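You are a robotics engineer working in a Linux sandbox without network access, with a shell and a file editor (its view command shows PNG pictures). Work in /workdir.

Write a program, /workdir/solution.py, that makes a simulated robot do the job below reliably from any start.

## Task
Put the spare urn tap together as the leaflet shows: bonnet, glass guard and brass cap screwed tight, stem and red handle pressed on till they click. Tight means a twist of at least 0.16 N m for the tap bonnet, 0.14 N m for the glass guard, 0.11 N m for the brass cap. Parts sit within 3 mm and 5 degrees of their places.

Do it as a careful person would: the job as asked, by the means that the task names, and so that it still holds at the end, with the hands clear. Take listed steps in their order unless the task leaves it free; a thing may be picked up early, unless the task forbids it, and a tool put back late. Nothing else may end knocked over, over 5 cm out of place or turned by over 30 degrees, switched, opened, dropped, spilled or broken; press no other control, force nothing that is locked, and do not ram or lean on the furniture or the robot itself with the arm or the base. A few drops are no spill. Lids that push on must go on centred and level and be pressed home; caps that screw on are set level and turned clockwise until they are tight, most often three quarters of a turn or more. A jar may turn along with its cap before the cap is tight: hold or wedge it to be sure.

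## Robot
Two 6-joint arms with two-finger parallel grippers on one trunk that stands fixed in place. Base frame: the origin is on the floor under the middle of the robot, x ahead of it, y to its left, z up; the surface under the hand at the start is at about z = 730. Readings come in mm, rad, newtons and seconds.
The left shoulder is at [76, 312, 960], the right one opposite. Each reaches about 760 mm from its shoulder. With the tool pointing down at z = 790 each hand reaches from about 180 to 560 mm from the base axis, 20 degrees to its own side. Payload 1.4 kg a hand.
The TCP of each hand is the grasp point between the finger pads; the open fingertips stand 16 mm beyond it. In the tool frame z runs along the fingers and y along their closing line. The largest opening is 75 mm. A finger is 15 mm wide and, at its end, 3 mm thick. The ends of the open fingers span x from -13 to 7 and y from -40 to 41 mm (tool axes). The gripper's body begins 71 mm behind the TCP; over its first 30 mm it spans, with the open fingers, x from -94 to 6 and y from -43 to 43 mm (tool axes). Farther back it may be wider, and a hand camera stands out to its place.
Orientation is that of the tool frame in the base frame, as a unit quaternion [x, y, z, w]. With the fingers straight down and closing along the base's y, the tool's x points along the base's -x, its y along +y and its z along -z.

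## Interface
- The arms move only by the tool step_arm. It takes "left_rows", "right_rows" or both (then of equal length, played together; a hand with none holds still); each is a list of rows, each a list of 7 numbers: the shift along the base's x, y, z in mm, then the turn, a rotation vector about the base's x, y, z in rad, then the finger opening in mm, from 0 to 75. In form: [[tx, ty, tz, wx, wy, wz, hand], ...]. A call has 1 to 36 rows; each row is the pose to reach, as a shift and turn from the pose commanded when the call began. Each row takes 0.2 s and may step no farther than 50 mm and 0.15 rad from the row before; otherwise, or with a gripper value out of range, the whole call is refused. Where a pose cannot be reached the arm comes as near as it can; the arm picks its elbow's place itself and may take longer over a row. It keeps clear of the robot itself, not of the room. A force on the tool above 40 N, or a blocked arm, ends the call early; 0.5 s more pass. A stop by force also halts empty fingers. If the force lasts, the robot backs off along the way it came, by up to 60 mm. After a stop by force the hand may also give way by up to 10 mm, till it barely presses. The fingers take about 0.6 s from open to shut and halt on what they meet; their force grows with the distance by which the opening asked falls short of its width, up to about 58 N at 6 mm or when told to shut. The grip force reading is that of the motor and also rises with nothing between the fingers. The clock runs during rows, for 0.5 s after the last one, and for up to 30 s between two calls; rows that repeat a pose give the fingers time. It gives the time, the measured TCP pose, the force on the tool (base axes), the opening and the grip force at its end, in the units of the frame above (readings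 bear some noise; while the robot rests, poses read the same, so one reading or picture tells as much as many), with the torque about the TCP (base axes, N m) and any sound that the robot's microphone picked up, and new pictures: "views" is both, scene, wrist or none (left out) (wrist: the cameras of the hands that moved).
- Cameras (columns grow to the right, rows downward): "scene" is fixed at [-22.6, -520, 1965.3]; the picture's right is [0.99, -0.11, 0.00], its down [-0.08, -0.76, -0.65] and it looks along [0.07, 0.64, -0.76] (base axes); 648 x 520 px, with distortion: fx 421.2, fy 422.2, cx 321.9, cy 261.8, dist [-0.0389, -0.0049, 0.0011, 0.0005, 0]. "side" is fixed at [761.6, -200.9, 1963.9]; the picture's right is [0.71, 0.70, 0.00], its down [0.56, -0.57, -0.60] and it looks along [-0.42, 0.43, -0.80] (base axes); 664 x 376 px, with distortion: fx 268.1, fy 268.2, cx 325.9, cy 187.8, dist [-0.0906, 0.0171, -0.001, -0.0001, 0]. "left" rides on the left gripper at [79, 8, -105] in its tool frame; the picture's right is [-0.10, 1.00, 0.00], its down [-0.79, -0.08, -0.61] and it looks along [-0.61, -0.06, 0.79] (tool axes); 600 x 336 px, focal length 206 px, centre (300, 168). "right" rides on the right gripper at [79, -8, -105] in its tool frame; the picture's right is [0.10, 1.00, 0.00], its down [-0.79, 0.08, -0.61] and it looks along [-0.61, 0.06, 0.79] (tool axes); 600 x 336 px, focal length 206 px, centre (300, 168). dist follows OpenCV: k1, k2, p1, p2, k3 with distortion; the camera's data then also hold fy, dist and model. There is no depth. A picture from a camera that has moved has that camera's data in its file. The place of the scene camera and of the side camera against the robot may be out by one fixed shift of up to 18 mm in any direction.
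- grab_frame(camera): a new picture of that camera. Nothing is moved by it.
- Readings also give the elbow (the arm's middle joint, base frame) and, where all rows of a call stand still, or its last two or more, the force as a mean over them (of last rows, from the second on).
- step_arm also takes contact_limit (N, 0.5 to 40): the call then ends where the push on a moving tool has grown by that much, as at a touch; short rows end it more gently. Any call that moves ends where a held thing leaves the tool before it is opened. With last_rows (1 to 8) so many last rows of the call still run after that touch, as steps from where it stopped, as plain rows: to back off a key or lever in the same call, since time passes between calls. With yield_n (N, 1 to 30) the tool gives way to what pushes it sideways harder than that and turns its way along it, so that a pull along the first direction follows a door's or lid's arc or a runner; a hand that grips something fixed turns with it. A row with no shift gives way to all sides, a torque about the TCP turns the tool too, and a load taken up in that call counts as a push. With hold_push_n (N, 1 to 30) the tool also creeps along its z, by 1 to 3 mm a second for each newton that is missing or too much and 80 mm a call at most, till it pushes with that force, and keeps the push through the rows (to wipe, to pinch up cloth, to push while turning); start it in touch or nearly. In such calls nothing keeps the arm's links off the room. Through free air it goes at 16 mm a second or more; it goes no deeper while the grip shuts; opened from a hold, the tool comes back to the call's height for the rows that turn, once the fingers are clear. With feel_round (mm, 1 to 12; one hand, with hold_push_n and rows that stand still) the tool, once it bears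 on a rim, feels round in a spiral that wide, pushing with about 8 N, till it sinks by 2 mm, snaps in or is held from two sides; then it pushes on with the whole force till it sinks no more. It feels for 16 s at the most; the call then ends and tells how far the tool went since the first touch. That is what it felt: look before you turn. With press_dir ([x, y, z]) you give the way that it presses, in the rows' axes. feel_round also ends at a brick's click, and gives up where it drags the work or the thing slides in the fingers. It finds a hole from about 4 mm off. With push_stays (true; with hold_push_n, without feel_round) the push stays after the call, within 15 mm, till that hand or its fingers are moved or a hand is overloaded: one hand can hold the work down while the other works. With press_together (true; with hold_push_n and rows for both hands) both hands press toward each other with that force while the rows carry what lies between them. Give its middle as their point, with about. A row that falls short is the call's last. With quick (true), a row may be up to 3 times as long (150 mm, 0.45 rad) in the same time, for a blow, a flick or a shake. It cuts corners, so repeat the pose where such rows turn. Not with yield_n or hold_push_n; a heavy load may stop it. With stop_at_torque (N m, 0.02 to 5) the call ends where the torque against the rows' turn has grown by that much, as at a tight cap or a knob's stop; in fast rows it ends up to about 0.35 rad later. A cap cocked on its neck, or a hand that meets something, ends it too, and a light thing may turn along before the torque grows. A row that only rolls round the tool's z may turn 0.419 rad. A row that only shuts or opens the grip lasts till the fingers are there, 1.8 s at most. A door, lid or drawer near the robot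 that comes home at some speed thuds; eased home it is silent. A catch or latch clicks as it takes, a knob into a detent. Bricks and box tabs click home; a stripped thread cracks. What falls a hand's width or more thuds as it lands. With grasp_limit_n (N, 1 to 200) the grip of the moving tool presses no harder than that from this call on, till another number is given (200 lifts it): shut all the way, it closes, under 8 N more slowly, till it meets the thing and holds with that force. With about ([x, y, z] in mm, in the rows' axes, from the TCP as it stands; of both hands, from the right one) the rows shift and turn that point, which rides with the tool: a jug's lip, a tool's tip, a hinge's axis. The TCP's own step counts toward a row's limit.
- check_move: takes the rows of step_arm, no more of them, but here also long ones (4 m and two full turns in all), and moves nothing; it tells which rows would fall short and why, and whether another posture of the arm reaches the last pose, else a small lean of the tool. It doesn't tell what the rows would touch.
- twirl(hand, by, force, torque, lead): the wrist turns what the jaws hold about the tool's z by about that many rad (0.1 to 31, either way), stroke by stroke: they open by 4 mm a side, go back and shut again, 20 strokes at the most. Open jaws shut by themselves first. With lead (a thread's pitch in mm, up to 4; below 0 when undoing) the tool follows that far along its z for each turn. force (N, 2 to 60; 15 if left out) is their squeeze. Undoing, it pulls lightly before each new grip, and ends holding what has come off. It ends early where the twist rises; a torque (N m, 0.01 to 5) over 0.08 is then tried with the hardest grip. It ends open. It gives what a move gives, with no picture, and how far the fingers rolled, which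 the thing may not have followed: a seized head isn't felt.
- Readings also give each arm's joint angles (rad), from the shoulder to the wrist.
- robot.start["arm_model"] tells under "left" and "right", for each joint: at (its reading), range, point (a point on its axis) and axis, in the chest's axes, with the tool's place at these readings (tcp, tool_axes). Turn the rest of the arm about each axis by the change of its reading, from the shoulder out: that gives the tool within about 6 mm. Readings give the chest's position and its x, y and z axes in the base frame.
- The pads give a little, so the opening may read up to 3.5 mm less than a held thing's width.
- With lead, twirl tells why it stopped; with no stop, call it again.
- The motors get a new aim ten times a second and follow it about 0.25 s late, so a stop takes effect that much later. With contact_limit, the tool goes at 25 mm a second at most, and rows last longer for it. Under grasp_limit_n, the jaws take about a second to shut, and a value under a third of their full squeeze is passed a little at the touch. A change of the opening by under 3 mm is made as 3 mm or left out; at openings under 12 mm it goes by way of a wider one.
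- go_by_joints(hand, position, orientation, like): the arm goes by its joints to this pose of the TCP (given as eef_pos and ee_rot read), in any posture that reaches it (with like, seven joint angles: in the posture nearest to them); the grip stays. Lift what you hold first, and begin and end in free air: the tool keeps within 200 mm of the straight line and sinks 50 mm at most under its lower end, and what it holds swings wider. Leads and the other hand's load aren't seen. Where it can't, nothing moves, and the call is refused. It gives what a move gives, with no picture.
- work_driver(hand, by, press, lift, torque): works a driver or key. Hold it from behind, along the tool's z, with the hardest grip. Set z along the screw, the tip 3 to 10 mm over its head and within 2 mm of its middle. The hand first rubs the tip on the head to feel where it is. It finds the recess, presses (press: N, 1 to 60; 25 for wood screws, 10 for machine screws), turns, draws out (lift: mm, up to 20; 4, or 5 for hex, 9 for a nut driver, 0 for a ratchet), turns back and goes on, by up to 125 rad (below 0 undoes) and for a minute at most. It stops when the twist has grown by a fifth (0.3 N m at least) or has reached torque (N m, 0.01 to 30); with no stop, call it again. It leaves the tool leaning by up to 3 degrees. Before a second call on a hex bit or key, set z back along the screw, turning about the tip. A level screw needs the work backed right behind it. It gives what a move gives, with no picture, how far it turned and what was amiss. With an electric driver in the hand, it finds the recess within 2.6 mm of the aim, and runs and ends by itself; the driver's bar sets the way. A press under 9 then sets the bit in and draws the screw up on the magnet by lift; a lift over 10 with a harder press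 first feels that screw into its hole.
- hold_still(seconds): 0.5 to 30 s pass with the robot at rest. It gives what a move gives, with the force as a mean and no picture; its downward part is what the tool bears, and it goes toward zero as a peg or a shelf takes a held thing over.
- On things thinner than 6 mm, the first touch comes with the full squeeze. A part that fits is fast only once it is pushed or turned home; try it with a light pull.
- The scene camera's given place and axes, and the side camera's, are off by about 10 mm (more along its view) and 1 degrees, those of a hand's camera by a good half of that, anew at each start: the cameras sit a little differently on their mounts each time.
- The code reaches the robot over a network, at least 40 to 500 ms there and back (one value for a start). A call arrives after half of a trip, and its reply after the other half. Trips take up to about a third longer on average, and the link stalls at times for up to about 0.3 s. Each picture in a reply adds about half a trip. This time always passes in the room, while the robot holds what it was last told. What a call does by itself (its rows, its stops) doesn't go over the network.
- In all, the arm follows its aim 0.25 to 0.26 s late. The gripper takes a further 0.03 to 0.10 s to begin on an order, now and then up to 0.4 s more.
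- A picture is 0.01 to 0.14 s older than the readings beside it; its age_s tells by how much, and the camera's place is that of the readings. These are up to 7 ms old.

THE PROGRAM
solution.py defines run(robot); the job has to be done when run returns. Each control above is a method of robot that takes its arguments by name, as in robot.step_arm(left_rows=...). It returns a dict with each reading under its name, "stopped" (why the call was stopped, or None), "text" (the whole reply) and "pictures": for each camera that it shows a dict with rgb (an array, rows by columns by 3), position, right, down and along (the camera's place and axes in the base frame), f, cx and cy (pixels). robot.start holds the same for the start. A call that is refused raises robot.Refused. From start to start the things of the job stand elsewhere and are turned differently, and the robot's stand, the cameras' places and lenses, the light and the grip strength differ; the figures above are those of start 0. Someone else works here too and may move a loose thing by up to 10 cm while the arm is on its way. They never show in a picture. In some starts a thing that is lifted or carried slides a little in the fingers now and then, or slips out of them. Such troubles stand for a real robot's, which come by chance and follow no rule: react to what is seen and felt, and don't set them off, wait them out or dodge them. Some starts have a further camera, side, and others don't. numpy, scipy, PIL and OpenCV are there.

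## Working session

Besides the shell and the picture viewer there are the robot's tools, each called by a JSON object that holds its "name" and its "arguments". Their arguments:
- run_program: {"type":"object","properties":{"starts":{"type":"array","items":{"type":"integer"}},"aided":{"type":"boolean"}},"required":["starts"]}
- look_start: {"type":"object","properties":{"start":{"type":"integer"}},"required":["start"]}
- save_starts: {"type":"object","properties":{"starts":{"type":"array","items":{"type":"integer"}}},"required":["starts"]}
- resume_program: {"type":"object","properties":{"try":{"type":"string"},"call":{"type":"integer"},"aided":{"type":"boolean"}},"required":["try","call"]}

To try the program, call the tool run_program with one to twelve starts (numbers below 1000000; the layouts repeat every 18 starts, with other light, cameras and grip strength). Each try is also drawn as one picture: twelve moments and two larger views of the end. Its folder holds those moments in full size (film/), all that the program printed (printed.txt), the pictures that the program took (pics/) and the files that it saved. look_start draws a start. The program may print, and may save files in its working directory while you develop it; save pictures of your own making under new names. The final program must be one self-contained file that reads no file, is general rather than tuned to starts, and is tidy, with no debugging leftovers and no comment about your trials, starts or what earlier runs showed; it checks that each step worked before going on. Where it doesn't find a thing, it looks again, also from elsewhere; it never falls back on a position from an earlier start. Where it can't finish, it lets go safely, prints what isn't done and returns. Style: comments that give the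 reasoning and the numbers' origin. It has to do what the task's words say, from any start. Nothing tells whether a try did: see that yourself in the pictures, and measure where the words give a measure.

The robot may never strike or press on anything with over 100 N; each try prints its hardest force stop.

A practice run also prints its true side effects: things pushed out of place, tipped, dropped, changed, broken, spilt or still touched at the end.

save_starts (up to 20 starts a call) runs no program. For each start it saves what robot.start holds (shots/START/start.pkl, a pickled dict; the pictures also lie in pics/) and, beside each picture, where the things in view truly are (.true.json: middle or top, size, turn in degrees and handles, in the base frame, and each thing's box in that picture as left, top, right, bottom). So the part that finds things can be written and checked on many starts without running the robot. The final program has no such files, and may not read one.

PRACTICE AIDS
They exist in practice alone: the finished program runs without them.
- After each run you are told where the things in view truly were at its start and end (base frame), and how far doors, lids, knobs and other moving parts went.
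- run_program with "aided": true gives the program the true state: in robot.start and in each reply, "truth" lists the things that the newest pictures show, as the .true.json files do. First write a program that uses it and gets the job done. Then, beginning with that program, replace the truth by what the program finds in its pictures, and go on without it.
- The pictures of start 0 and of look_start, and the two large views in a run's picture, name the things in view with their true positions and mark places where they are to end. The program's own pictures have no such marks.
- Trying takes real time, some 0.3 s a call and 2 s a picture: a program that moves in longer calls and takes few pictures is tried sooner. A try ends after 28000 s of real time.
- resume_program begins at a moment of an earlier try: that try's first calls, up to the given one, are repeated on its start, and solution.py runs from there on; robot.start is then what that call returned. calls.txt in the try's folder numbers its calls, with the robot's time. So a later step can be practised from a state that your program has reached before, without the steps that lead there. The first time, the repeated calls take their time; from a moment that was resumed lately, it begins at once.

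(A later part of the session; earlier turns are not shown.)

```bash
cd /workdir; cat src/d_kinematics.py src/e_world.py src/f_arm.py
```

```text
# ----------------------------------------------------------------------------------------------
# Kinematics. The numbers are those of robot.start["arm_model"], with the joints counted about
# +z, +y, +y, +y, +z and +x of the arm stretched out ahead.
# ----------------------------------------------------------------------------------------------
UPPER_ARM, FOREARM = np.array([0, 0, 264.0]), np.array([245.0, 0, 60])
SHOULDER_OUT, WRIST_LINK, WRIST_TO_TCP = 20.0, 74.0, np.array([44, 0, 166.25])
TOOL_AT_REST = np.array([[0, 0, 1.0], [0, 1, 0], [-1, 0, 0]])
JOINT_LOW = np.array([-2.5, -1.53, 0.03, -1.535, -1.535, -2.059])
JOINT_HIGH = np.array([2.5, 2.059, 3.05, 1.535, 1.535, 2.059])
JOINT_STIFFNESS = 1e3 * np.array([330, 330, 330, 13.5, 13.5, 11])  # N mm per rad, from pushing
ECCENTRIC = np.array([0.45, 0.45, 0.45, 0.15, 0.15, 0.15])  # degrees, once per turn of a joint


def facing(azimuth, tilt=0.0, roll=0.0):
    """Tool axes: fingers down, raised by tilt toward azimuth, with the camera under them."""
    return turn(azimuth * Z) @ turn(-tilt * Y) @ np.diag([-1.0, 1, -1]) @ turn(roll * Z)


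class Chain:
    def __init__(self, base):
        self.base = base
        # The readings are truest with the tool pointing down ahead of the shoulder.
        self.usual = self.joint_twists(self.solve(pose(base + [400, 0, -130], facing(0))))[0]
        self.usual[3:] = 0

    def forward(self, q):
        """The tool's pose, and a point on and the direction of each joint's axis."""
        links = (SHOULDER_OUT * X, UPPER_ARM, FOREARM, WRIST_LINK * X, 0 * X, 0 * X)
        R, p, points, axes = np.eye(3), self.base, [], []
        for value, axis, link in zip(q - [0, 0, np.pi / 2, 0, 0, 0], (Z, Y, Y, Y, Z, X), links):
            points.append(p)
            axes.append(R @ axis)
            R = R @ turn(value * axis)
            p = p + R @ link
        R = R @ TOOL_AT_REST
        return pose(p + R @ WRIST_TO_TCP, R), np.array(points), np.array(axes)

    def solve(self, T, strict=True):
        """Joint angles for one tool pose or a stack of them; NaN where it is out of reach."""
        wrist = T[..., :3, 3] - T[..., :3, :3] @ WRIST_TO_TCP - self.base
        swivel = np.arctan2(wrist[..., 1], wrist[..., 0])
        c, s = np.cos(swivel)[..., None], np.sin(swivel)[..., None]
        R = T[..., :3, :3] @ TOOL_AT_REST.T
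        out, side, up = c * R[..., 0, :] + s * R[..., 1, :], c * R[..., 1, :] - s * R[..., 0, :], \
            R[..., 2, :]
        pitch = np.arctan2(-up[..., 0], out[..., 0])
        yaw, roll = np.arcsin(np.clip(side[..., 0], -1, 1)), np.arctan2(-side[..., 2], side[..., 1])
        r = np.hypot(wrist[..., 0], wrist[..., 1]) - SHOULDER_OUT - WRIST_LINK * np.cos(pitch)
        z = wrist[..., 2] + WRIST_LINK * np.sin(pitch)
        a, b = norm(UPPER_ARM), norm(FOREARM)
        cosine = (r * r + z * z - a * a - b * b) / (2 * a * b)
        bend = np.arccos(np.where(abs(cosine) < 1, cosine, np.nan if strict else np.sign(cosine)))
        shoulder = np.arctan2(r, z) - np.arctan2(b * np.sin(bend), a + b * np.cos(bend))
        elbow = bend + np.arctan2(FOREARM[2], FOREARM[0])
        return np.stack([swivel, shoulder, elbow, pitch - shoulder - elbow + np.pi / 2, yaw, roll],
                        -1)

    @staticmethod
    def room(q):
        """The least angle left to a joint's end, or to an elbow too straight to steer by."""
        low = np.maximum(JOINT_LOW, [-9, -9, 0.55, -9, -1.3, -9])
        high = np.minimum(JOINT_HIGH, [9, 9, 2.8, 9, 1.3, 9])
        return np.nan_to_num(np.minimum(q - low, high - q).min(-1), nan=-1.0)

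    def joint_twists(self, q):
        """The tool's twist for one degree at each joint, and the hand's weight on each joint."""
        T, points, axes = self.forward(q)
        weight_at = points[4] + 50 * T[:3, 2]
        load = (np.cross(weight_at - points, -Z) * axes).sum(1) / [1, 400, 400, 100, 100, 100]
        return np.c_[np.cross(axes, T[:3, 3] - points), axes].T * DEG, load

    def pressing(self, T, point, force):
        """The order that makes the tool, at rest at T, press down on a point with this force."""
        q = self.solve(T, strict=False)
        _, points, axes = self.forward(q)
        torques = (np.cross(point - points, -force * Z) * axes).sum(1)
        return self.forward(q + torques / JOINT_STIFFNESS)[0]

    def leverage(self, T, point):
        """The lever (mm) that a vertical push on a point has on the wrist's joints."""
        _, points, axes = self.forward(self.solve(T, strict=False))
        return norm((np.cross(point - points, Z) * axes).sum(1)[3:])

    def error_twists(self, T):
        """The ways in which the true tool may be off its reading T, as columns of twists.

        Each column is one standard deviation (mm, degrees) of what the cameras measure on arms
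        of this kind."""
        q = self.solve(T, strict=False)
        joints, load = self.joint_twists(q)
        return np.c_[
            joints * [0.1, 0.1, 0.1, 1, 1, 1],  # a joint's zero is off
            (joints - self.usual) * [0.05, 0.3, 0.3, 2.4, 0.7, 0.8],  # ditto, but the TCP is true
            (joints * load)[:, 1:5] * [0.8, 0.4, 0.3, 0.9],  # sag under the hand's weight
            (joints * np.tanh(10 * load))[:, 3:5] * [1.1, 0.3],  # play, taken up by that weight
            joints * np.sin(q) * ECCENTRIC, joints * np.cos(q) * ECCENTRIC,
            spread(1.2, 0.3, T[:3, :3]),  # the gripper's seat on the wrist
            lever(T[:3, 3] - self.base) @ spread([0.5, 0.5, 3], 0.7)]  # the arm's, at the table
# ----------------------------------------------------------------------------------------------
# What is known about the bench. The readings of the arms are off by up to 20 mm and 6 degrees,
# so one Kalman filter estimates those errors together with the poses of all things.
# ----------------------------------------------------------------------------------------------
class World:
    def __init__(self):
        self.mean, self.cov = np.zeros(0), np.zeros((0, 0))
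        self.things = []

    def claim(self, count):
        """Room in the state for more unknowns, each with a deviation of 1."""
        first = len(self.mean)
        self.mean = np.r_[self.mean, np.zeros(count)]
        self.cov = block_diag(self.cov, np.eye(count))
        return slice(first, first + count)

    def fade(self, slot, kept, doubt):
        """Keeps only a share of what is known of six unknowns, and adds new doubt to them."""
        self.mean[slot] *= kept
        self.cov[slot] *= kept
        self.cov[:, slot] *= kept
        self.cov[slot, slot] += doubt @ doubt.T

    @staticmethod
    def between(thing, other):
        """How the twist of a thing against another depends on the state."""
        return thing.slopes - lever(thing.T[:3, 3] - other.T[:3, 3]) @ other.slopes

    def doubt(self, thing, other):
        J = self.between(thing, other)
        values, vectors = np.linalg.eigh(J @ self.cov @ J.T)
        return vectors * np.sqrt(np.maximum(values, 0))

    def fit(self, thing, view, start=None):
        """Fits a thing in a view, seeking as widely as its doubt asks for."""
        doubt = self.doubt(thing, view.camera)
        wander = np.hypot(norm(doubt[:3].T @ view.T[:3, :2], 2),
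                          norm(doubt[3:], 2) * thing.shape.radius)
        pixels = 2.5 * wander * view.f / norm(thing.place - view.T[:3, 3])
        reaches = [r for r in (24, 17, 12, 9, 7, 5, 4) if r < pixels] + [3, 2, 1.5, 1.5]
        return Fit(thing.shape, [view], thing.T, doubt, start, reaches)

    def learn(self, thing, camera, fit, own=False):
        """Takes a fit into the state."""
        sight = thing.T[:3, 3] - camera.T[:3, 3]
        far, shape = norm(sight), thing.shape
        # Edges lie some 0.2 px off with light and blur. That tells most on the distance, which
        # comes from the size in the picture (f is 206 px).
        slim = np.ptp(shape.corners[:, 0]) / 2
        across, along = far / 800, far * far / 1000 / slim
        if own:  # what a hand's own camera sees in the hand is off in the same way every time
            along *= 4
        floor = spread([across, across, along], 0.08 + np.array([along / 2, along / 2, across])
                       / shape.radius / DEG, swing(Z, sight))
        damp = np.linalg.inv(np.eye(6) + fit.information @ floor @ floor.T)
        H = damp @ fit.information
        pull = damp @ (fit.pull + fit.information @ twist_to(thing.T, fit.T))
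        J = self.between(thing, camera)
        shared = self.cov @ J.T
        gain = shared @ np.linalg.inv(np.eye(6) + H @ J @ shared)
        self.mean += gain @ pull
        self.cov -= gain @ H @ shared.T
        self.cov = (self.cov + self.cov.T) / 2
        for each in self.things:
            each.local = moved(each.local, self.mean[each.slot])
            self.mean[each.slot] = 0


class Thing:
    """Something with an estimated pose T. It rides on its holder, or else stays in the room."""

    def __init__(self, world, name, shape):
        self.world, self.name, self.shape = world, name, shape
        self.slot = world.claim(6)
        self.holder, self.local, self.known = None, np.eye(4), False
        self.leads = []  # other places where it may be
        world.things.append(self)

    @property
    def T(self):
        return self.local if self.holder is None else self.holder.T @ self.local

    @property
    def place(self):
        return self.T[:3, 3]

    @property
    def own_axes(self):
        """Turns a twist in the holder's axes into one in the base's."""
        return np.eye(6) if self.holder is None else np.kron(np.eye(2), self.holder.T[:3, :3])

    @property
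    def slopes(self):
        J = np.zeros((6, len(self.world.mean)))
        if self.holder is not None:
            J = lever(self.place - self.holder.place) @ self.holder.slopes
        J[:, self.slot] += self.own_axes
        return J

    def put(self, T, doubt, holder=None):
        """Forgets where it was."""
        self.holder, self.known = holder, True
        self.local = T if holder is None else inv(holder.T) @ T
        self.world.fade(self.slot, 0, self.own_axes.T @ doubt)

    def loosen(self, doubt):
        """It may have moved by so much."""
        self.world.fade(self.slot, 1, self.own_axes.T @ doubt)

    def mark(self, other):
        """Stays where another thing is now, and shares its doubt."""
        J, cov = other.slopes, self.world.cov
        self.local, rows = other.T, J @ cov
        cov[self.slot], cov[:, self.slot] = rows, rows.T
        cov[self.slot, self.slot] = rows @ J.T
# ----------------------------------------------------------------------------------------------
# An arm: where its tool truly is, and how to bring it somewhere
# ----------------------------------------------------------------------------------------------
TOUCH = 3.2  # N upward; the joints' friction makes up to 2.5 N of that reading


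class Trouble(Exception):
    """A step did not work."""


class Blocked(Trouble):
    """An arm could not get somewhere."""


def off_beam(corners):
    """The gap to the beam that bears the shoulders; its front edge is at x = 165, z = 890."""
    return np.maximum(corners[..., 0] - 165, corners[..., 2] - 890).min(-1)


def read_pose(reply, side):
    return pose(reply[side + "_eef_pos"], Rotation.from_quat(reply[side + "_ee_rot"]).as_matrix())


def camera_pose(picture):
    axes = np.array([picture["right"], picture["down"], picture["along"]]).T
    return pose(picture["position"], Rotation.from_matrix(axes).as_matrix())


def line(A, B, step=25, swing_step=0.1):
    """Poses along the straight way from A to B, without A."""
    twist = twist_to(A, B)
    count = int(max(norm(twist[:3]) / step, norm(twist[3:]) / swing_step) + 0.999) or 1
    return [moved(A, twist * k / count) for k in range(1, count + 1)]


class Arm:
    UNEVEN = spread(0.8, 0.15)  # what the error model leaves over, from posture to posture

    def __init__(self, bench, side):
        self.bench, self.world, self.side = bench, bench.world, side
        start = bench.robot.start
        self.sign = 1 if side == "left" else -1
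        first, second = start["arm_model"][side]["point"][:2]
        self.chain = Chain(np.array(start["chest position"]) + [first[0], first[1], second[2]])
        self.aim = self.reading = read_pose(start, side)
        self.model = self.world.claim(self.chain.error_twists(self.reading).shape[1])
        self.rest = self.world.claim(6)
        self.world.fade(self.rest, 0, self.UNEVEN)
        self.ordered = 75.0
        self.note(start)
        self.camera = Thing(self.world, "camera", None)
        mount = self.T @ inv(self.reading) @ camera_pose(start["pictures"][side])
        self.camera.put(mount, spread([3.5, 3.5, 8], 0.35, mount[:3, :3]), self)

    def note(self, reply):
        reading = read_pose(reply, self.side)
        twist = twist_to(self.reading, reading)
        kept = np.exp(-norm(twist[:3]) / 80 - norm(twist[3:]) / (25 * DEG))
        self.world.fade(self.rest, kept, np.sqrt(1 - kept ** 2) * self.UNEVEN)
        self.reading, self.errors = reading, self.chain.error_twists(reading)
        self.opening = reply[self.side + "_opening"]
        self.force = np.array(reply[self.side + "_force"])
        self.torque = np.array(reply[self.side + "_torque"])

    @property
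    def T(self):
        mean = self.world.mean
        return moved(self.reading, self.errors @ mean[self.model] + mean[self.rest])

    @property
    def place(self):
        return self.T[:3, 3]

    @property
    def slopes(self):
        J = np.zeros((6, len(self.world.mean)))
        J[:, self.model], J[:, self.rest] = self.errors, np.eye(6)
        return J

    @property
    def shape(self):
        return gripper(round(2 * self.opening) / 2)

    @property
    def load(self):
        """The parts in this hand."""
        return [part for part in self.bench.parts.values() if part.holder is self]

    def reading_at(self, T):
        """What the arm will read when its tool is truly at T."""
        mean, reading = self.world.mean, T
        for _ in range(3):
            error = self.chain.error_twists(reading) @ mean[self.model] + mean[self.rest]
            reading = moved(T, -error)
        return reading

    def room(self, T):
        return self.chain.room(self.chain.solve(self.reading_at(T)))

    def azimuth(self, point):
        return heading(point - self.chain.base)

    def play(self, aims, opening=None, **options):
        """Sends poses, in the terms of the readings, as rows. Returns the last reply."""
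        self.ordered = self.ordered if opening is None else float(np.clip(opening, 0, 75))
        # 20 rows of 0.14 rad stay under half a turn, beyond which rotation vectors jump.
        while True:
            twists = [twist_to(self.aim, aim) for aim in aims[:36]]
            count = next((k for k, t in enumerate(twists) if norm(t[3:]) > 2), len(twists))
            rows = [[*map(float, twist), self.ordered] for twist in twists[:count]]
            reply = self.bench.call("step_arm", **{self.side + "_rows": rows}, **options)
            self.aim, aims = aims[count - 1], aims[count:]
            reply["short"] = self.side + " hand out of reach" in reply["text"] and self.astray()
            if reply["stopped"] or reply["short"]:
                self.aim, aims = self.reading, []  # the robot takes back the rest of the order
            for arm in self.bench.arms:
                arm.check_load(arm is self and "left the tool" in (reply["stopped"] or ""))
            if not aims:
                return reply

    def check_load(self, felt):
        """Notices that a part has slipped out; even the stem keeps the fingers 6 mm apart."""
        for part in self.load:
            if felt or self.opening < 3:
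                self.bench.lose(part)
                raise Trouble(f"the {part.name} slipped out of the hand")

    def astray(self):
        """Whether the tool is farther from its order than friction leaves it in free air."""
        lag = twist_to(self.aim, self.reading)
        return norm(lag[:3]) > 6 or norm(lag[3:]) > 2 * DEG

    def grip(self, opening, force=200):
        self.play([self.aim], opening, grasp_limit_n=force)

    def sweep(self, A, B):
        """Poses from A to B with all joints turning evenly, without A."""
        first, last = self.chain.solve(np.array([A, B]), strict=False)
        for count in range(1, 200):
            way = [self.chain.forward(q)[0] for q in np.linspace(first, last, count + 1)]
            steps = np.array([twist_to(*pair) for pair in zip(way, way[1:])])
            if norm(steps[:, :3], axis=1).max() < 40 and norm(steps[:, 3:], axis=1).max() < 0.12:
                return way[1:-1] + [B]

    def slide(self, T, step=20, opening=None, **options):
        """Goes straight to the true pose T."""
        return self.play(line(self.aim, self.reading_at(T), step), opening, **options)

    def correct(self, T, **options):
        """Adds to the order what the tool lacks to be at the true pose T."""
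        return self.play(line(self.aim, moved(self.aim, twist_to(self.T, T)), 5, 0.05), **options)

    def settle(self, T):
        """The joints stick and slip, so each small move ends some 0.7 mm beside its aim. Moves
        are made till one happens to end right over or under T."""
        for _ in range(8):
            error = twist_to(self.T, T)
            if norm(error[:2]) < 0.5 and norm(error[3:]) < 0.7 * DEG:
                return
            self.correct(shifted(T, -0.5 * error[2] * Z))

    def glide(self, T, step=3.0, touch=TOUCH):
        """Goes straight to T in short moves, each of which makes up for the one before. Returns
        whether it got there, rather than touching something below on the way."""
        for point in line(self.T, T, step) + [T] * 2:
            if norm(self.place - T[:3, 3]) < 0.6:
                break
            if self.correct(point)["stopped"]:
                raise Trouble(f"the {self.side} arm was stopped")
            if self.force[2] > touch:
                return False
        return True

    def sink(self, T, step, push):
        """Goes straight down to T, unless that takes more than this push. Near a touch only the
        height is ordered: sideways orders would pile up, and then flick the tool aside."""
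        touched = np.inf
        for _ in range(int((self.place[2] - T[2, 3]) / step) + 12):
            left = self.place[2] - T[2, 3]
            if left < 0.6 or self.force[2] > push:
                break
            if self.force[2] > TOUCH:
                touched = self.place[2]
            if self.place[2] > touched - 2:
                self.play([shifted(self.aim, -1.2 * Z)])
            else:
                self.correct(shifted(T, max(0, left - step) * Z))
        return self.force[2] <= push

    def relax(self):
        """Stops pressing on what is below."""
        for _ in range(8):
            if self.force[2] < 2:
                return
            self.play([shifted(self.aim, 1.5 * Z)])

    def body(self, T):
        """Balls (x, y, z, radius) that cover the hand and the forearm."""
        joints = self.chain.forward(self.chain.solve(T, strict=False))[1]
        hand = [(-4, 0, 0, 30), (-25, 0, -40, 52), (-44, 0, -85, 62), (-44, 0, -150, 45),
                (75, 0, -110, 34), (30, 0, -110, 25)]
        return np.vstack([np.c_[carry(T, np.array(hand)[:, :3]), np.array(hand)[:, 3]],
                          np.c_[np.linspace(joints[2], joints[3], 5), [48] * 5]])

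    def apart(self, T, bodies):
        """The least gap between this arm at T and the balls of the other."""
        mine = self.body(T)
        return (norm(mine[:, None, :3] - bodies[:, :3], axis=2) - mine[:, 3:] - bodies[:, 3]).min()

    def clearance(self, T, opening, things, load=(), floor=TABLE + 30, above=0):
        """The least gap of the hand at T, and of its load, from things and from a floor that is
        high enough to spare parts whose place isn't known."""
        gap = np.inf
        for shape, place in [(bulk(round(opening)), T)] + [(p.shape, T @ p.local) for p in load]:
            corners = carry(place, shape.corners)
            gap = min(gap, corners[:, 2].min() - floor, off_beam(corners))
            low, high = corners.min(0) - 30, corners.max(0) + 30
            for thing in things:
                points = carry(thing.T, thing.shape.skin)
                points = points[((points > low) & (points < high)).all(1) & (points[:, 2] > above)]
                if len(points):
                    gap = min(gap, shape.distance(carry(inv(place), points)).min())
                    if not above:
                        gap = min(gap, thing.shape.distance(carry(inv(thing.T), corners)).min())
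        return gap

    def route(self, T, rise):
        """Poses that lead up, across and down to T, bent where a joint would pass its end."""
        def allowed(P):
            q = self.chain.solve(P, strict=False)
            return self.chain.forward(np.clip(q, JOINT_LOW + 0.07, JOINT_HIGH - 0.07))[0]

        level = min(self.place[2], T[2, 3]) + rise
        A, B = (shifted(end, max(0, level - end[2, 3]) * Z) for end in (self.T, T))
        way = line(self.T, A, 25) + self.sweep(allowed(A), allowed(B)) + line(B, T, 25)
        return [allowed(P) for P in way[:-1]] + [T]

    def travel(self, T, opening=None):
        """Goes to the true pose T, rising as high on the way as it takes to touch nothing."""
        things, load, other = self.bench.obstacles(), self.load, self.bench.other(self)
        bodies = other.body(other.T)
        width = self.opening if opening is None else max(self.opening, opening)

        def gap(P):
            return min(self.clearance(P, width, things, load), self.apart(P, bodies))

        ends = [(end[:3, 3], gap(end)) for end in (self.T, T)]
        best, way = -10, None
        for rise in (0, 30, 60, 100, 150, 200, 260):
            poses = self.route(T, rise)
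            # 15 mm to spare are wanted, but near its ends the way can't have much more than they.
            spare = min(gap(P) - min(15, *(there - 1 + norm(P[:3, 3] - end) / 4
                                           for end, there in ends)) for P in poses)
            if spare > best:
                best, way = spare, poses
            if spare > 0:
                break
        if way is None:
            raise Blocked(f"the {self.side} arm has no free way")
        aims = [self.aim] + [self.reading_at(P) for P in way]
        reply = self.play(sum((line(*pair, 45, 0.14) for pair in zip(aims, aims[1:])), []), opening)
        if reply["stopped"] or reply["short"] and self.slide(T)["short"]:
            raise Blocked(f"the {self.side} arm was stopped on its way")
        if self.astray():  # after a stop, the order isn't known exactly
            self.aim = self.reading
```

```bash
cd /workdir; cat src/g_bench.py src/i_find.py
```

```text
# ----------------------------------------------------------------------------------------------
# The bench: looking, and finding things
# ----------------------------------------------------------------------------------------------
def on_table(shift, rotation):
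    """The doubt of a thing that can only slide and turn on the table."""
    return spread([shift, shift, 0.2], np.array([0.02, 0.02, rotation]))


def spots(views, material, size, level, count, middle, extent):
    """The poses at which a patch of this colour and size, at this height, suits the views."""
    cell = np.clip(min(size) / 6, 2, 4)
    xs, ys = (np.arange(-e, e, cell) + m for m, e in zip(middle, extent))
    grid = np.stack([*np.meshgrid(xs, ys), np.full((len(ys), len(xs)), level)], -1)
    votes, weights = 0, 0.4 if len(views) > 1 else 1e-3
    for view in views:
        coarse = view.open_to(grid[::2, ::2].reshape(-1, 3)).reshape(len(ys[::2]), -1)
        coarse = cv2.erode(coarse.astype(np.uint8), None)
        weight = np.kron(coarse, np.ones((2, 2)))[:len(ys), :len(xs)] * (
            200 / norm(grid - view.T[:3, 3], axis=2)) ** 2
        votes = votes + weight * (sample(view.likeness(material), view.project(grid)) - 0.2)
        weights = weights + weight
    half = int(np.hypot(*size) / 2 / cell) + 5
    u, v = np.meshgrid(*[np.arange(-half, half + 1) * cell] * 2)
    yaws = np.arange(0, 180, 180 if size[0] == size[1] else 7.5) * DEG
    scores = []
    for yaw in yaws:
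        beyond = np.maximum(abs(u * np.cos(yaw) + v * np.sin(yaw)) - size[0] / 2,
                            abs(v * np.cos(yaw) - u * np.sin(yaw)) - size[1] / 2)
        inside, rim = beyond <= 0, (beyond > 2) & (beyond < 10)
        scores.append(cv2.filter2D(votes / weights, -1, inside / inside.sum() - rim / rim.sum() / 2,
                                   borderType=cv2.BORDER_CONSTANT))
    scores, found = np.array(scores), []
    while len(found) < count and scores.max() > 0.1:
        k, row, column = np.unravel_index(scores.argmax(), scores.shape)
        found.append(pose(grid[row, column], turn(yaws[k] * Z)))
        scores[:, norm(grid - grid[row, column], axis=2) < max(0.6 * size[0], 15)] = 0
    return found


class Bench:
    AREA = (485, 0), (265, 520)  # middle and half size of the table, as far as the hands reach

    def __init__(self, robot):
        self.robot, self.world = robot, World()
        self.stand = Thing(self.world, "stand", STAND)
        self.boards = [Thing(self.world, "board", shape) for shape in BOARDS]
        self.parts = {name: Thing(self.world, name, shape) for name, shape in PARTS.items()}
        self.arms = [Arm(self, side) for side in ("left", "right")]
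        self.probe = Thing(self.world, "probe", None)
        self.cameras = [Thing(self.world, "view", None) for _ in range(16)]
        self.last_view, self.snaps = None, 0

    def call(self, control, **arguments):
        reply = getattr(self.robot, control)(**arguments)
        for arm in self.arms:
            arm.note(reply)
        self.snaps += reply["text"].partition("heard:")[2].partition("\n")[0].count("snap")
        return reply

    def other(self, arm):
        return self.arms[arm is self.arms[0]]

    def thing(self, name):
        return self.stand if name == "stand" else self.parts[name]

    def obstacles(self, *but):
        return [thing for thing in [self.stand, *self.boards, *self.parts.values()]
                if thing.known and not isinstance(thing.holder, Arm) and thing not in but]

    def snap(self, arm):
        """A new picture. The filter goes on improving the poses of the last sixteen."""
        view = View(self.robot.grab_frame(camera=arm.side)["pictures"][arm.side], arm.camera.T)
        view.camera = self.cameras.pop(0)
        self.cameras.append(view.camera)
        view.camera.mark(arm.camera)
        view.arm = arm
        other = self.other(arm)
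        view.hands = [(arm.shape, inv(arm.camera.local)),
                      (bulk(round(other.opening)), inv(view.T) @ other.T)]
        self.last_view = view
        return self.stage(view)

    def stage(self, view):
        """Brings a view's pose and screens up to date with the estimates."""
        view.T = view.camera.T
        view.screens = [(shape, view.T @ T) for shape, T in view.hands] + [
            (thing.shape, thing.T) for thing in [self.stand, *self.boards, *self.parts.values()]
            if thing.known]
        return view

    def sight(self, view, thing, least=0.4, starts=(None,)):
        """Learns from a thing's edges in a view, if they are where they can be."""
        depth = carry(inv(self.stage(view).T), thing.place)[2]
        if not thing.known or depth < 40 or not view.within(
                view.project(thing.place), -view.f * thing.shape.radius / depth / 2):
            return Fit(thing.shape, [], thing.T, np.eye(6), reaches=())
        fit = max((self.world.fit(thing, view, start) for start in starts),
                  key=lambda fit: fit.support)
        fit.good = fit.support >= least and fit.seen >= 0.15
        if fit.good:
            self.world.learn(thing, view.camera, fit, thing.holder is view.arm)
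        return fit

    def look(self, arm):
        """A picture, with its pose set right by the stand and the boards in it."""
        view = self.snap(arm)
        for thing in sorted([self.stand, *self.boards], key=lambda t: norm(t.place - arm.place)):
            fit = self.sight(view, thing)
            if fit.seen > 0.6 and fit.support < 0.3:  # it may have been moved
                self.find_fixture(view, thing, thing.place[:2], (130, 130))
        return self.stage(view)

    def calibrate(self, arm):
        """Finds the camera's seat on the hand from the outline of the fingers."""
        view = self.snap(arm)
        fingers = Thing(self.world, "fingers", Shape(finger_solids(arm.opening)))
        fingers.put(arm.T, spread(0.1, 0.02), arm)
        doubt = self.world.doubt(fingers, arm.camera)
        fits = []
        for depth in (-10, 0, 10):  # the seat is least sure along the line of sight
            start = shifted(arm.T, view.T[:3, 2] * depth)
            view.screens = [(Shape([PALM]), start)]
            fits.append(Fit(fingers.shape, [view], arm.T, doubt, start,
                            (20, 14, 10, 7, 5, 3.1, 3.1, 3.1)))
        fit = max(fits, key=lambda f: f.support)
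        if fit.support > 0.4:
            self.world.learn(fingers, arm.camera, fit)
        return fit

    def viewpoint(self, arm, point, distance, azimuth, tilt, roll=0.0, off=18 * DEG, aside=0.0):
        """The tool's pose for seeing a point just beyond the fingertips, which are 33 degrees
        off the tool's z as seen from the camera."""
        R = facing(azimuth, tilt, roll)
        sight = turn(-off * Y) @ [0, np.sin(aside), np.cos(aside)]
        return pose(point - R @ (distance * sight + arm.camera.local[:3, 3]), R)

    def vantages(self, arm, points, merit, ignored):
        """The tool's poses from which its camera sees these points, best first; merit rates the
        lines of sight."""
        middle, other, things = points.mean(0), self.other(arm), self.obstacles()
        bodies = other.body(other.T)
        tools = np.array([
            self.viewpoint(arm, middle, distance, arm.azimuth(middle) + azimuth * DEG, tilt * DEG,
                           aside=aside * DEG) for distance, azimuth, tilt, aside in
            product((150, 180, 220, 280), range(-75, 76, 15), range(-15, 70, 12), (-35, 0, 35))])
        sights = middle - (tools @ arm.camera.local)[:, :3, 3]
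        scores = merit(sights / norm(sights, axis=1)[:, None]) / norm(sights, axis=1)
        scores *= ramp(arm.chain.room(arm.chain.solve(tools)), 0.1, 0.3)
        probe, checked = copy(self.last_view), set()
        while scores.max() > 0:
            k = scores.argmax()
            T = tools[k]
            if k in checked:
                scores[k] = 0
                yield T
            elif arm.apart(T, bodies) < 30 or arm.clearance(T, arm.opening, things) < 20:
                scores[k] = 0
            else:
                probe.T = T @ arm.camera.local
                probe.screens = [(arm.shape, T), (bulk(round(other.opening)), other.T)] + [
                    (thing.shape, thing.T) for thing in things if thing not in ignored]
                scores[k] *= probe.open_to(points).mean() ** 2
                checked.add(k)

    def find_fixture(self, view, thing, middle, extent):
        """Seeks the stand or a board by its plate's colour, and learns from the best fit."""
        material, corners = thing.shape.solids[0]
        size, top = np.ptp(corners, axis=0)[:2], corners[:, 2].max()
        best, least = None, 0.45
        for spot in spots([view], material, size, TABLE + top, 1, middle, extent):
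            # The stand may face any way; the boards lie with their pegs as seen from the robot.
            yaw = wrap(heading(spot[:3, 0]), np.pi)
            for more in np.arange(4 if thing is self.stand else 1) * np.pi / 2:
                self.probe.put(pose([*spot[:2, 3], TABLE], turn((yaw + more) * Z)), on_table(0, 0))
                lean = self.world.doubt(self.probe, view.camera) * np.c_[[0, 0, 1, 1, 1, 0]]
                fit = Fit(thing.shape, [view], self.probe.T, np.c_[on_table(8, 4), lean],
                          reaches=(12, 9, 7, 5, 4, 3, 2, 1.5, 1.5))
                if fit.support > least and fit.seen > 0.35:
                    best, least = fit, fit.support
        if best is not None:
            thing.put(pose([*best.T[:2, 3], TABLE], turn(heading(best.T[:3, 0]) * Z)),
                      on_table(40, 10))
            self.world.learn(thing, view.camera, best)
            self.stage(view)

    def ground(self, point):
        """The height of what a part at this point would rest on."""
        for fixture in [self.stand, *self.boards]:
            corners = fixture.shape.solids[0][1]
            if fixture.known and (abs(carry(inv(fixture.T), point)) < corners.max(0))[:2].all():
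                return TABLE + corners[:, 2].max() + 0.2
        return TABLE

    def lose(self, part):
        """Gives up what is known of a part, but that it may have fallen from there."""
        part.leads = [np.r_[part.place[:2], self.ground(part.place) + 10]]
        part.holder, part.known = None, False

    def guesses(self, part, views, middle, extent, count):
        """Poses in which a part may stand or lie, going by the colours in some views."""
        shape, material = part.shape, part.shape.materials[0]
        length, width = np.ptp(shape.corners[:, 2]), np.ptp(shape.corners[:, 0])
        slim = 2 * np.median(norm(shape.skin[:, :2], axis=1))
        squat = bool(length < 2.2 * width)
        ways = []
        for T in spots(views, material, (slim, slim) if squat else (length, slim),
                       TABLE + 6 + width / 2, count, middle, extent):
            lying = [turn(a * Z) for a in np.arange(0, 360, 30) * DEG] if squat else [
                T[:3, :3], T[:3, :3] @ turn(np.pi * Z)]
            # The handle lies on its wide face, across which its x runs.
            ways += [(T, R @ turn(np.pi / 2 * Y) @ turn(np.pi / 2 * Z), width) for R in lying]
        for T in spots(views, material, (slim, slim), TABLE + 6 + length / 2,
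                       count if squat else 2, middle, extent):
            leans = [turn(20 * DEG * turn(a * Z) @ X) for a in np.arange(0, 360, 90) * DEG]
            ways += [(T, R, length) for R in [np.eye(3), turn(np.pi * X)] + leans * squat]
        poses = [pose([*T[:2, 3], self.ground(T[:3, 3]) + tall / 2], R) for T, R, tall in ways]
        return [T for T in poses if T[0, 3] < self.AREA[0][0] + self.AREA[1][0] and all(
            thing.shape.distance(carry(inv(thing.T), T[None, :3, 3]))[0] > 0
            for thing in self.obstacles(part))]

    def search(self, part, views, middle=AREA[0], extent=AREA[1], count=3):
        """Fits of a loose part in some views, best first."""
        part.known, was_known = False, part.known
        for view in views:
            self.stage(view)

        def fit(guess, start, reaches, most, number):
            near = sorted((view for view in views if view.open_to(guess[None, :3, 3])[0]),
                          key=lambda view: norm(view.T[:3, 3] - guess[:3, 3]))[:number]
            # A thing's turn about its own axis hardly shows, so that is left as guessed.
            found = Fit(part.shape, near, guess, spread(4, np.array([12, 12, 1]), guess[:3, :3]),
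                        start, reaches, most)
            found.guess = guess
            return found

        def rests(T):
            low = carry(T, part.shape.hull)[:, 2].min()
            return TABLE - 4 < low < self.ground(T[:3, 3]) + 12

        def best(fits, count):
            kept = []
            for found in sorted(fits, key=lambda found: -found.support):
                if found.seen > 0.4 and rests(found.T) and not any(
                        norm(found.T[:3, 3] - other.T[:3, 3]) < 2
                        and angle(found.T[:3, 2], other.T[:3, 2]) < 10 * DEG for other in kept):
                    kept.append(found)
            return kept[:count]

        guesses = self.guesses(part, views, middle, extent, count) + [part.T] * was_known
        fits = best([fit(guess, guess, (7, 5, 3), 70, 2) for guess in guesses], 5)
        # The ends may have been mixed up, or the fit may hang on an edge beside the true one.
        starts = [(f.guess, f.T) for f in fits] + [(f.T @ FLIP, f.T @ FLIP) for f in fits[:2]] + [
            (f.guess, shifted(f.T, 5 * way)) for f in fits[:2] for way in (Z, -Z)]
        fits = [fit(*start, (6, 4, 3, 2, 2, 1.5, 1.5), 150, 3) for start in starts]
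        part.known = was_known
        return best(fits, 8)
# ----------------------------------------------------------------------------------------------
# Finding the stand and the parts
# ----------------------------------------------------------------------------------------------
def home(arm):
    return pose([270, arm.sign * 380, 930], facing(0))


def park(arm):
    if norm(twist_to(arm.T, home(arm))[:3]) > 40:
        arm.travel(home(arm))


def make_room(arm):
    """Sends the other arm home, unless it holds a part."""
    other = arm.bench.other(arm)
    if not other.load:
        try:
            park(other)
        except Blocked:
            park(arm)
            park(other)


def go(arm, T, opening=None):
    make_room(arm)
    arm.travel(T, opening)


def go_to_see(arm, points, merit, ignored):
    """Takes the hand's camera to where it sees these points well; False if it can't."""
    make_room(arm)
    for T in islice(arm.bench.vantages(arm, points, merit, ignored), 0, 20, 4):
        with suppress(Blocked):
            arm.travel(T)
            return True
    return False


def peek(arm, point, distance, azimuth, tilt):
    """A look at a point, from farther off or leaning more than asked where that is needed."""
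    bench = arm.bench
    tools = (bench.viewpoint(arm, np.array(point), distance + back, azimuth * DEG,
                             (tilt + more) * DEG)
             for back in range(0, 100, 15) for more in range(0, 45, 5))
    for T in tools:
        if arm.room(T) > 0.1 and arm.clearance(T, arm.opening, bench.obstacles()) > 25:
            go(arm, T)
            break
    return bench.look(arm)


def survey(bench):
    """Finds the fixtures, and then the parts, in a round of pictures by each hand."""
    for arm in bench.arms:
        arm.play(arm.sweep(arm.aim, home(arm)))
        for opening in (75, 20):
            arm.grip(opening)
            bench.calibrate(arm)
        arm.grip(0)
    for arm, board in zip(bench.arms, bench.boards):
        for x, y in ((540, 110), (540, 240), (480, 20), (600, 180)):
            if not (board.known and bench.stand.known):
                view = peek(arm, (x, arm.sign * y, TABLE), 400, -arm.sign * 15, 15)
                if not board.known:
                    bench.find_fixture(view, board, (480, arm.sign * 220), (230, 280))
                if not bench.stand.known:
                    bench.find_fixture(view, bench.stand, *bench.AREA)
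        if not (board.known and bench.stand.known):
            raise Trouble("the stand or a board is not in sight")
        arm.travel(home(arm))
    # The tube stands tall in its cup, and is hard to see from afar.
    bench.parts["tube"].put(bench.boards[1].T @ pose(TUBE_CUP + 45 * Z), spread(1, 2))
    views = sum((tour(arm, board) for arm, board in zip(bench.arms, bench.boards)), [])
    # What is easy to tell goes first, so that it isn't taken for something else.
    for name in ("handle", "bush", "cap", "bonnet", "seat", "stem", "guard", "tube", "spring"):
        part = bench.parts[name]
        fits = scan(bench, part, views)
        part.leads = [fit.T[:3, 3] for fit in fits]
        if fits and fits[0].support > 0.3 and not part.known:
            part.put(fits[0].T, spread(2, 5))


def scan(bench, part, views):
    """Fits of a part anywhere on the table. Much looks like chrome, so more spots are tried."""
    return bench.search(part, views, count=7 if part.shape.materials == ["chrome"] else 3)


def tour(arm, board):
    """Pictures of a board, of the table around it and of the stand's near side."""
    side, stand = arm.sign, arm.bench.stand
    views = [peek(arm, board.place + [x, side * y, 0], 230, side * azimuth, 5 + x / 5)
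             for x, y, azimuth in ((60, 50, 20), (-60, 50, 15), (-60, -50, -15), (60, -50, -15),
                                   (0, 0, 0))]
    views.append(peek(arm, stand.place + 20 * Z, 300, -side * 35, 15))
    views.append(peek(arm, stand.place + 40 * Z, 240, -side * 50, 40))
    arm.travel(home(arm))
    return views


def close_look(bench, part, middle, earlier, axis=None):
    """A picture of a place from near by: on a line of sight well apart from earlier ones, or
    else along an axis. A list of it, which is empty if no hand can get there."""
    reach = min(part.shape.radius, 25)
    points = middle + box((-reach, reach), (-reach, reach), (5,))

    def merit(sights):
        steep = np.exp(-((sights[:, 2] + 0.75) / 0.3) ** 2)  # some 50 degrees down
        apart = np.prod([ramp(1 - sights @ unit(middle - view.T[:3, 3]), -0.02, 0.35)
                         for view in earlier], axis=0)
        return steep * apart if axis is None else (sights @ axis) ** 4 * apart ** 0.3

    for arm in sorted(bench.arms, key=lambda arm: norm(arm.chain.base - middle)):
        if go_to_see(arm, points, merit, [part]):
            return [bench.look(arm)]
    return []


def plainness(part):
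    """The share of a part's outline that shows as edges in near views, at the least. Glass and
    mirroring metal show little of theirs, but a spring's is all small streaks."""
    return {"tube": 0.12, "guard": 0.28, "seat": 0.33, "stem": 0.38}.get(part.name, 0.44)


def identify(bench, part, views, middle):
    """Puts the part where near views show it. Returns by how much that pose beats the best one
    with the ends the other way round, or None if the views don't show the part."""
    fits = bench.search(part, views, middle[:2], (40, 40))
    if not fits or fits[0].support < plainness(part):
        return None
    fits = [fit for fit in fits[:6] if fit.support > 0.6 * fits[0].support]
    poses = np.array([fit.T for fit in fits])
    costs = sum(misfits(part.shape, poses, view) for view in views) - [2 * f.support for f in fits]
    if part.name == "seat":
        costs += [sum(hole_misfit(part.shape, T, view) for view in views) for T in poses]
    T = poses[np.argmin(costs)]
    lead = costs[poses[:, :3, 2] @ T[:3, 2] < 0].min(initial=np.inf) - costs.min()
    if part.name in ("spring", "tube"):  # their two ends are alike
        T, lead = T @ FLIP if T[2, 2] < 0 else T, np.inf
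    part.put(T, spread(2, 5))
    for view in views:
        bench.sight(view, part, 0.6 * plainness(part))
    return lead


def follow(bench, part, leads):
    """Looks closely at one place after another, and around each, till the part is found."""
    tried = []
    while leads and len(tried) < 5:
        middle, views = leads.pop(0), []
        if any(norm(middle - place) < 20 for place in tried):
            continue
        tried.append(middle)
        for _ in range(2):
            views += close_look(bench, part, middle, views)
        lead = identify(bench, part, views, middle)
        for _ in range(2):
            if lead is not None and lead < 1:  # too close to call: look at one of its ends
                views += close_look(bench, part, part.place, views, part.T[:3, 2])
                lead = identify(bench, part, views, middle)
        if lead is not None:
            return True
        part.known = False
        leads = [fit.T[:3, 3] for fit in bench.search(part, views, middle[:2], (150, 150), 5)[:1]
                 if fit.support > 0.7 * plainness(part)] + leads
    return False


def locate(bench, part):
    """Makes sure of where a loose part is and which way round; if need be, by a new search of
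    each half of the table."""
    leads, part.leads = [part.place] * part.known + part.leads, []
    last = leads[0][1] if leads else 0
    if follow(bench, part, leads):
        return
    for arm, board in sorted(zip(bench.arms, bench.boards), key=lambda pair: -pair[0].sign * last):
        views = tour(arm, board) + [
            peek(arm, (x, arm.sign * y, TABLE), 250, arm.sign * azimuth, tilt)
            for x, y, azimuth, tilt in ((560, 420, 10, 10), (330, 380, 0, 0), (320, 200, -25, 0),
                                        (340, 20, -50, 0), (630, 60, -25, 25))]
        if follow(bench, part, [fit.T[:3, 3] for fit in scan(bench, part, views)]):
            return
    raise Trouble(f"the {part.name} is not in sight")
```

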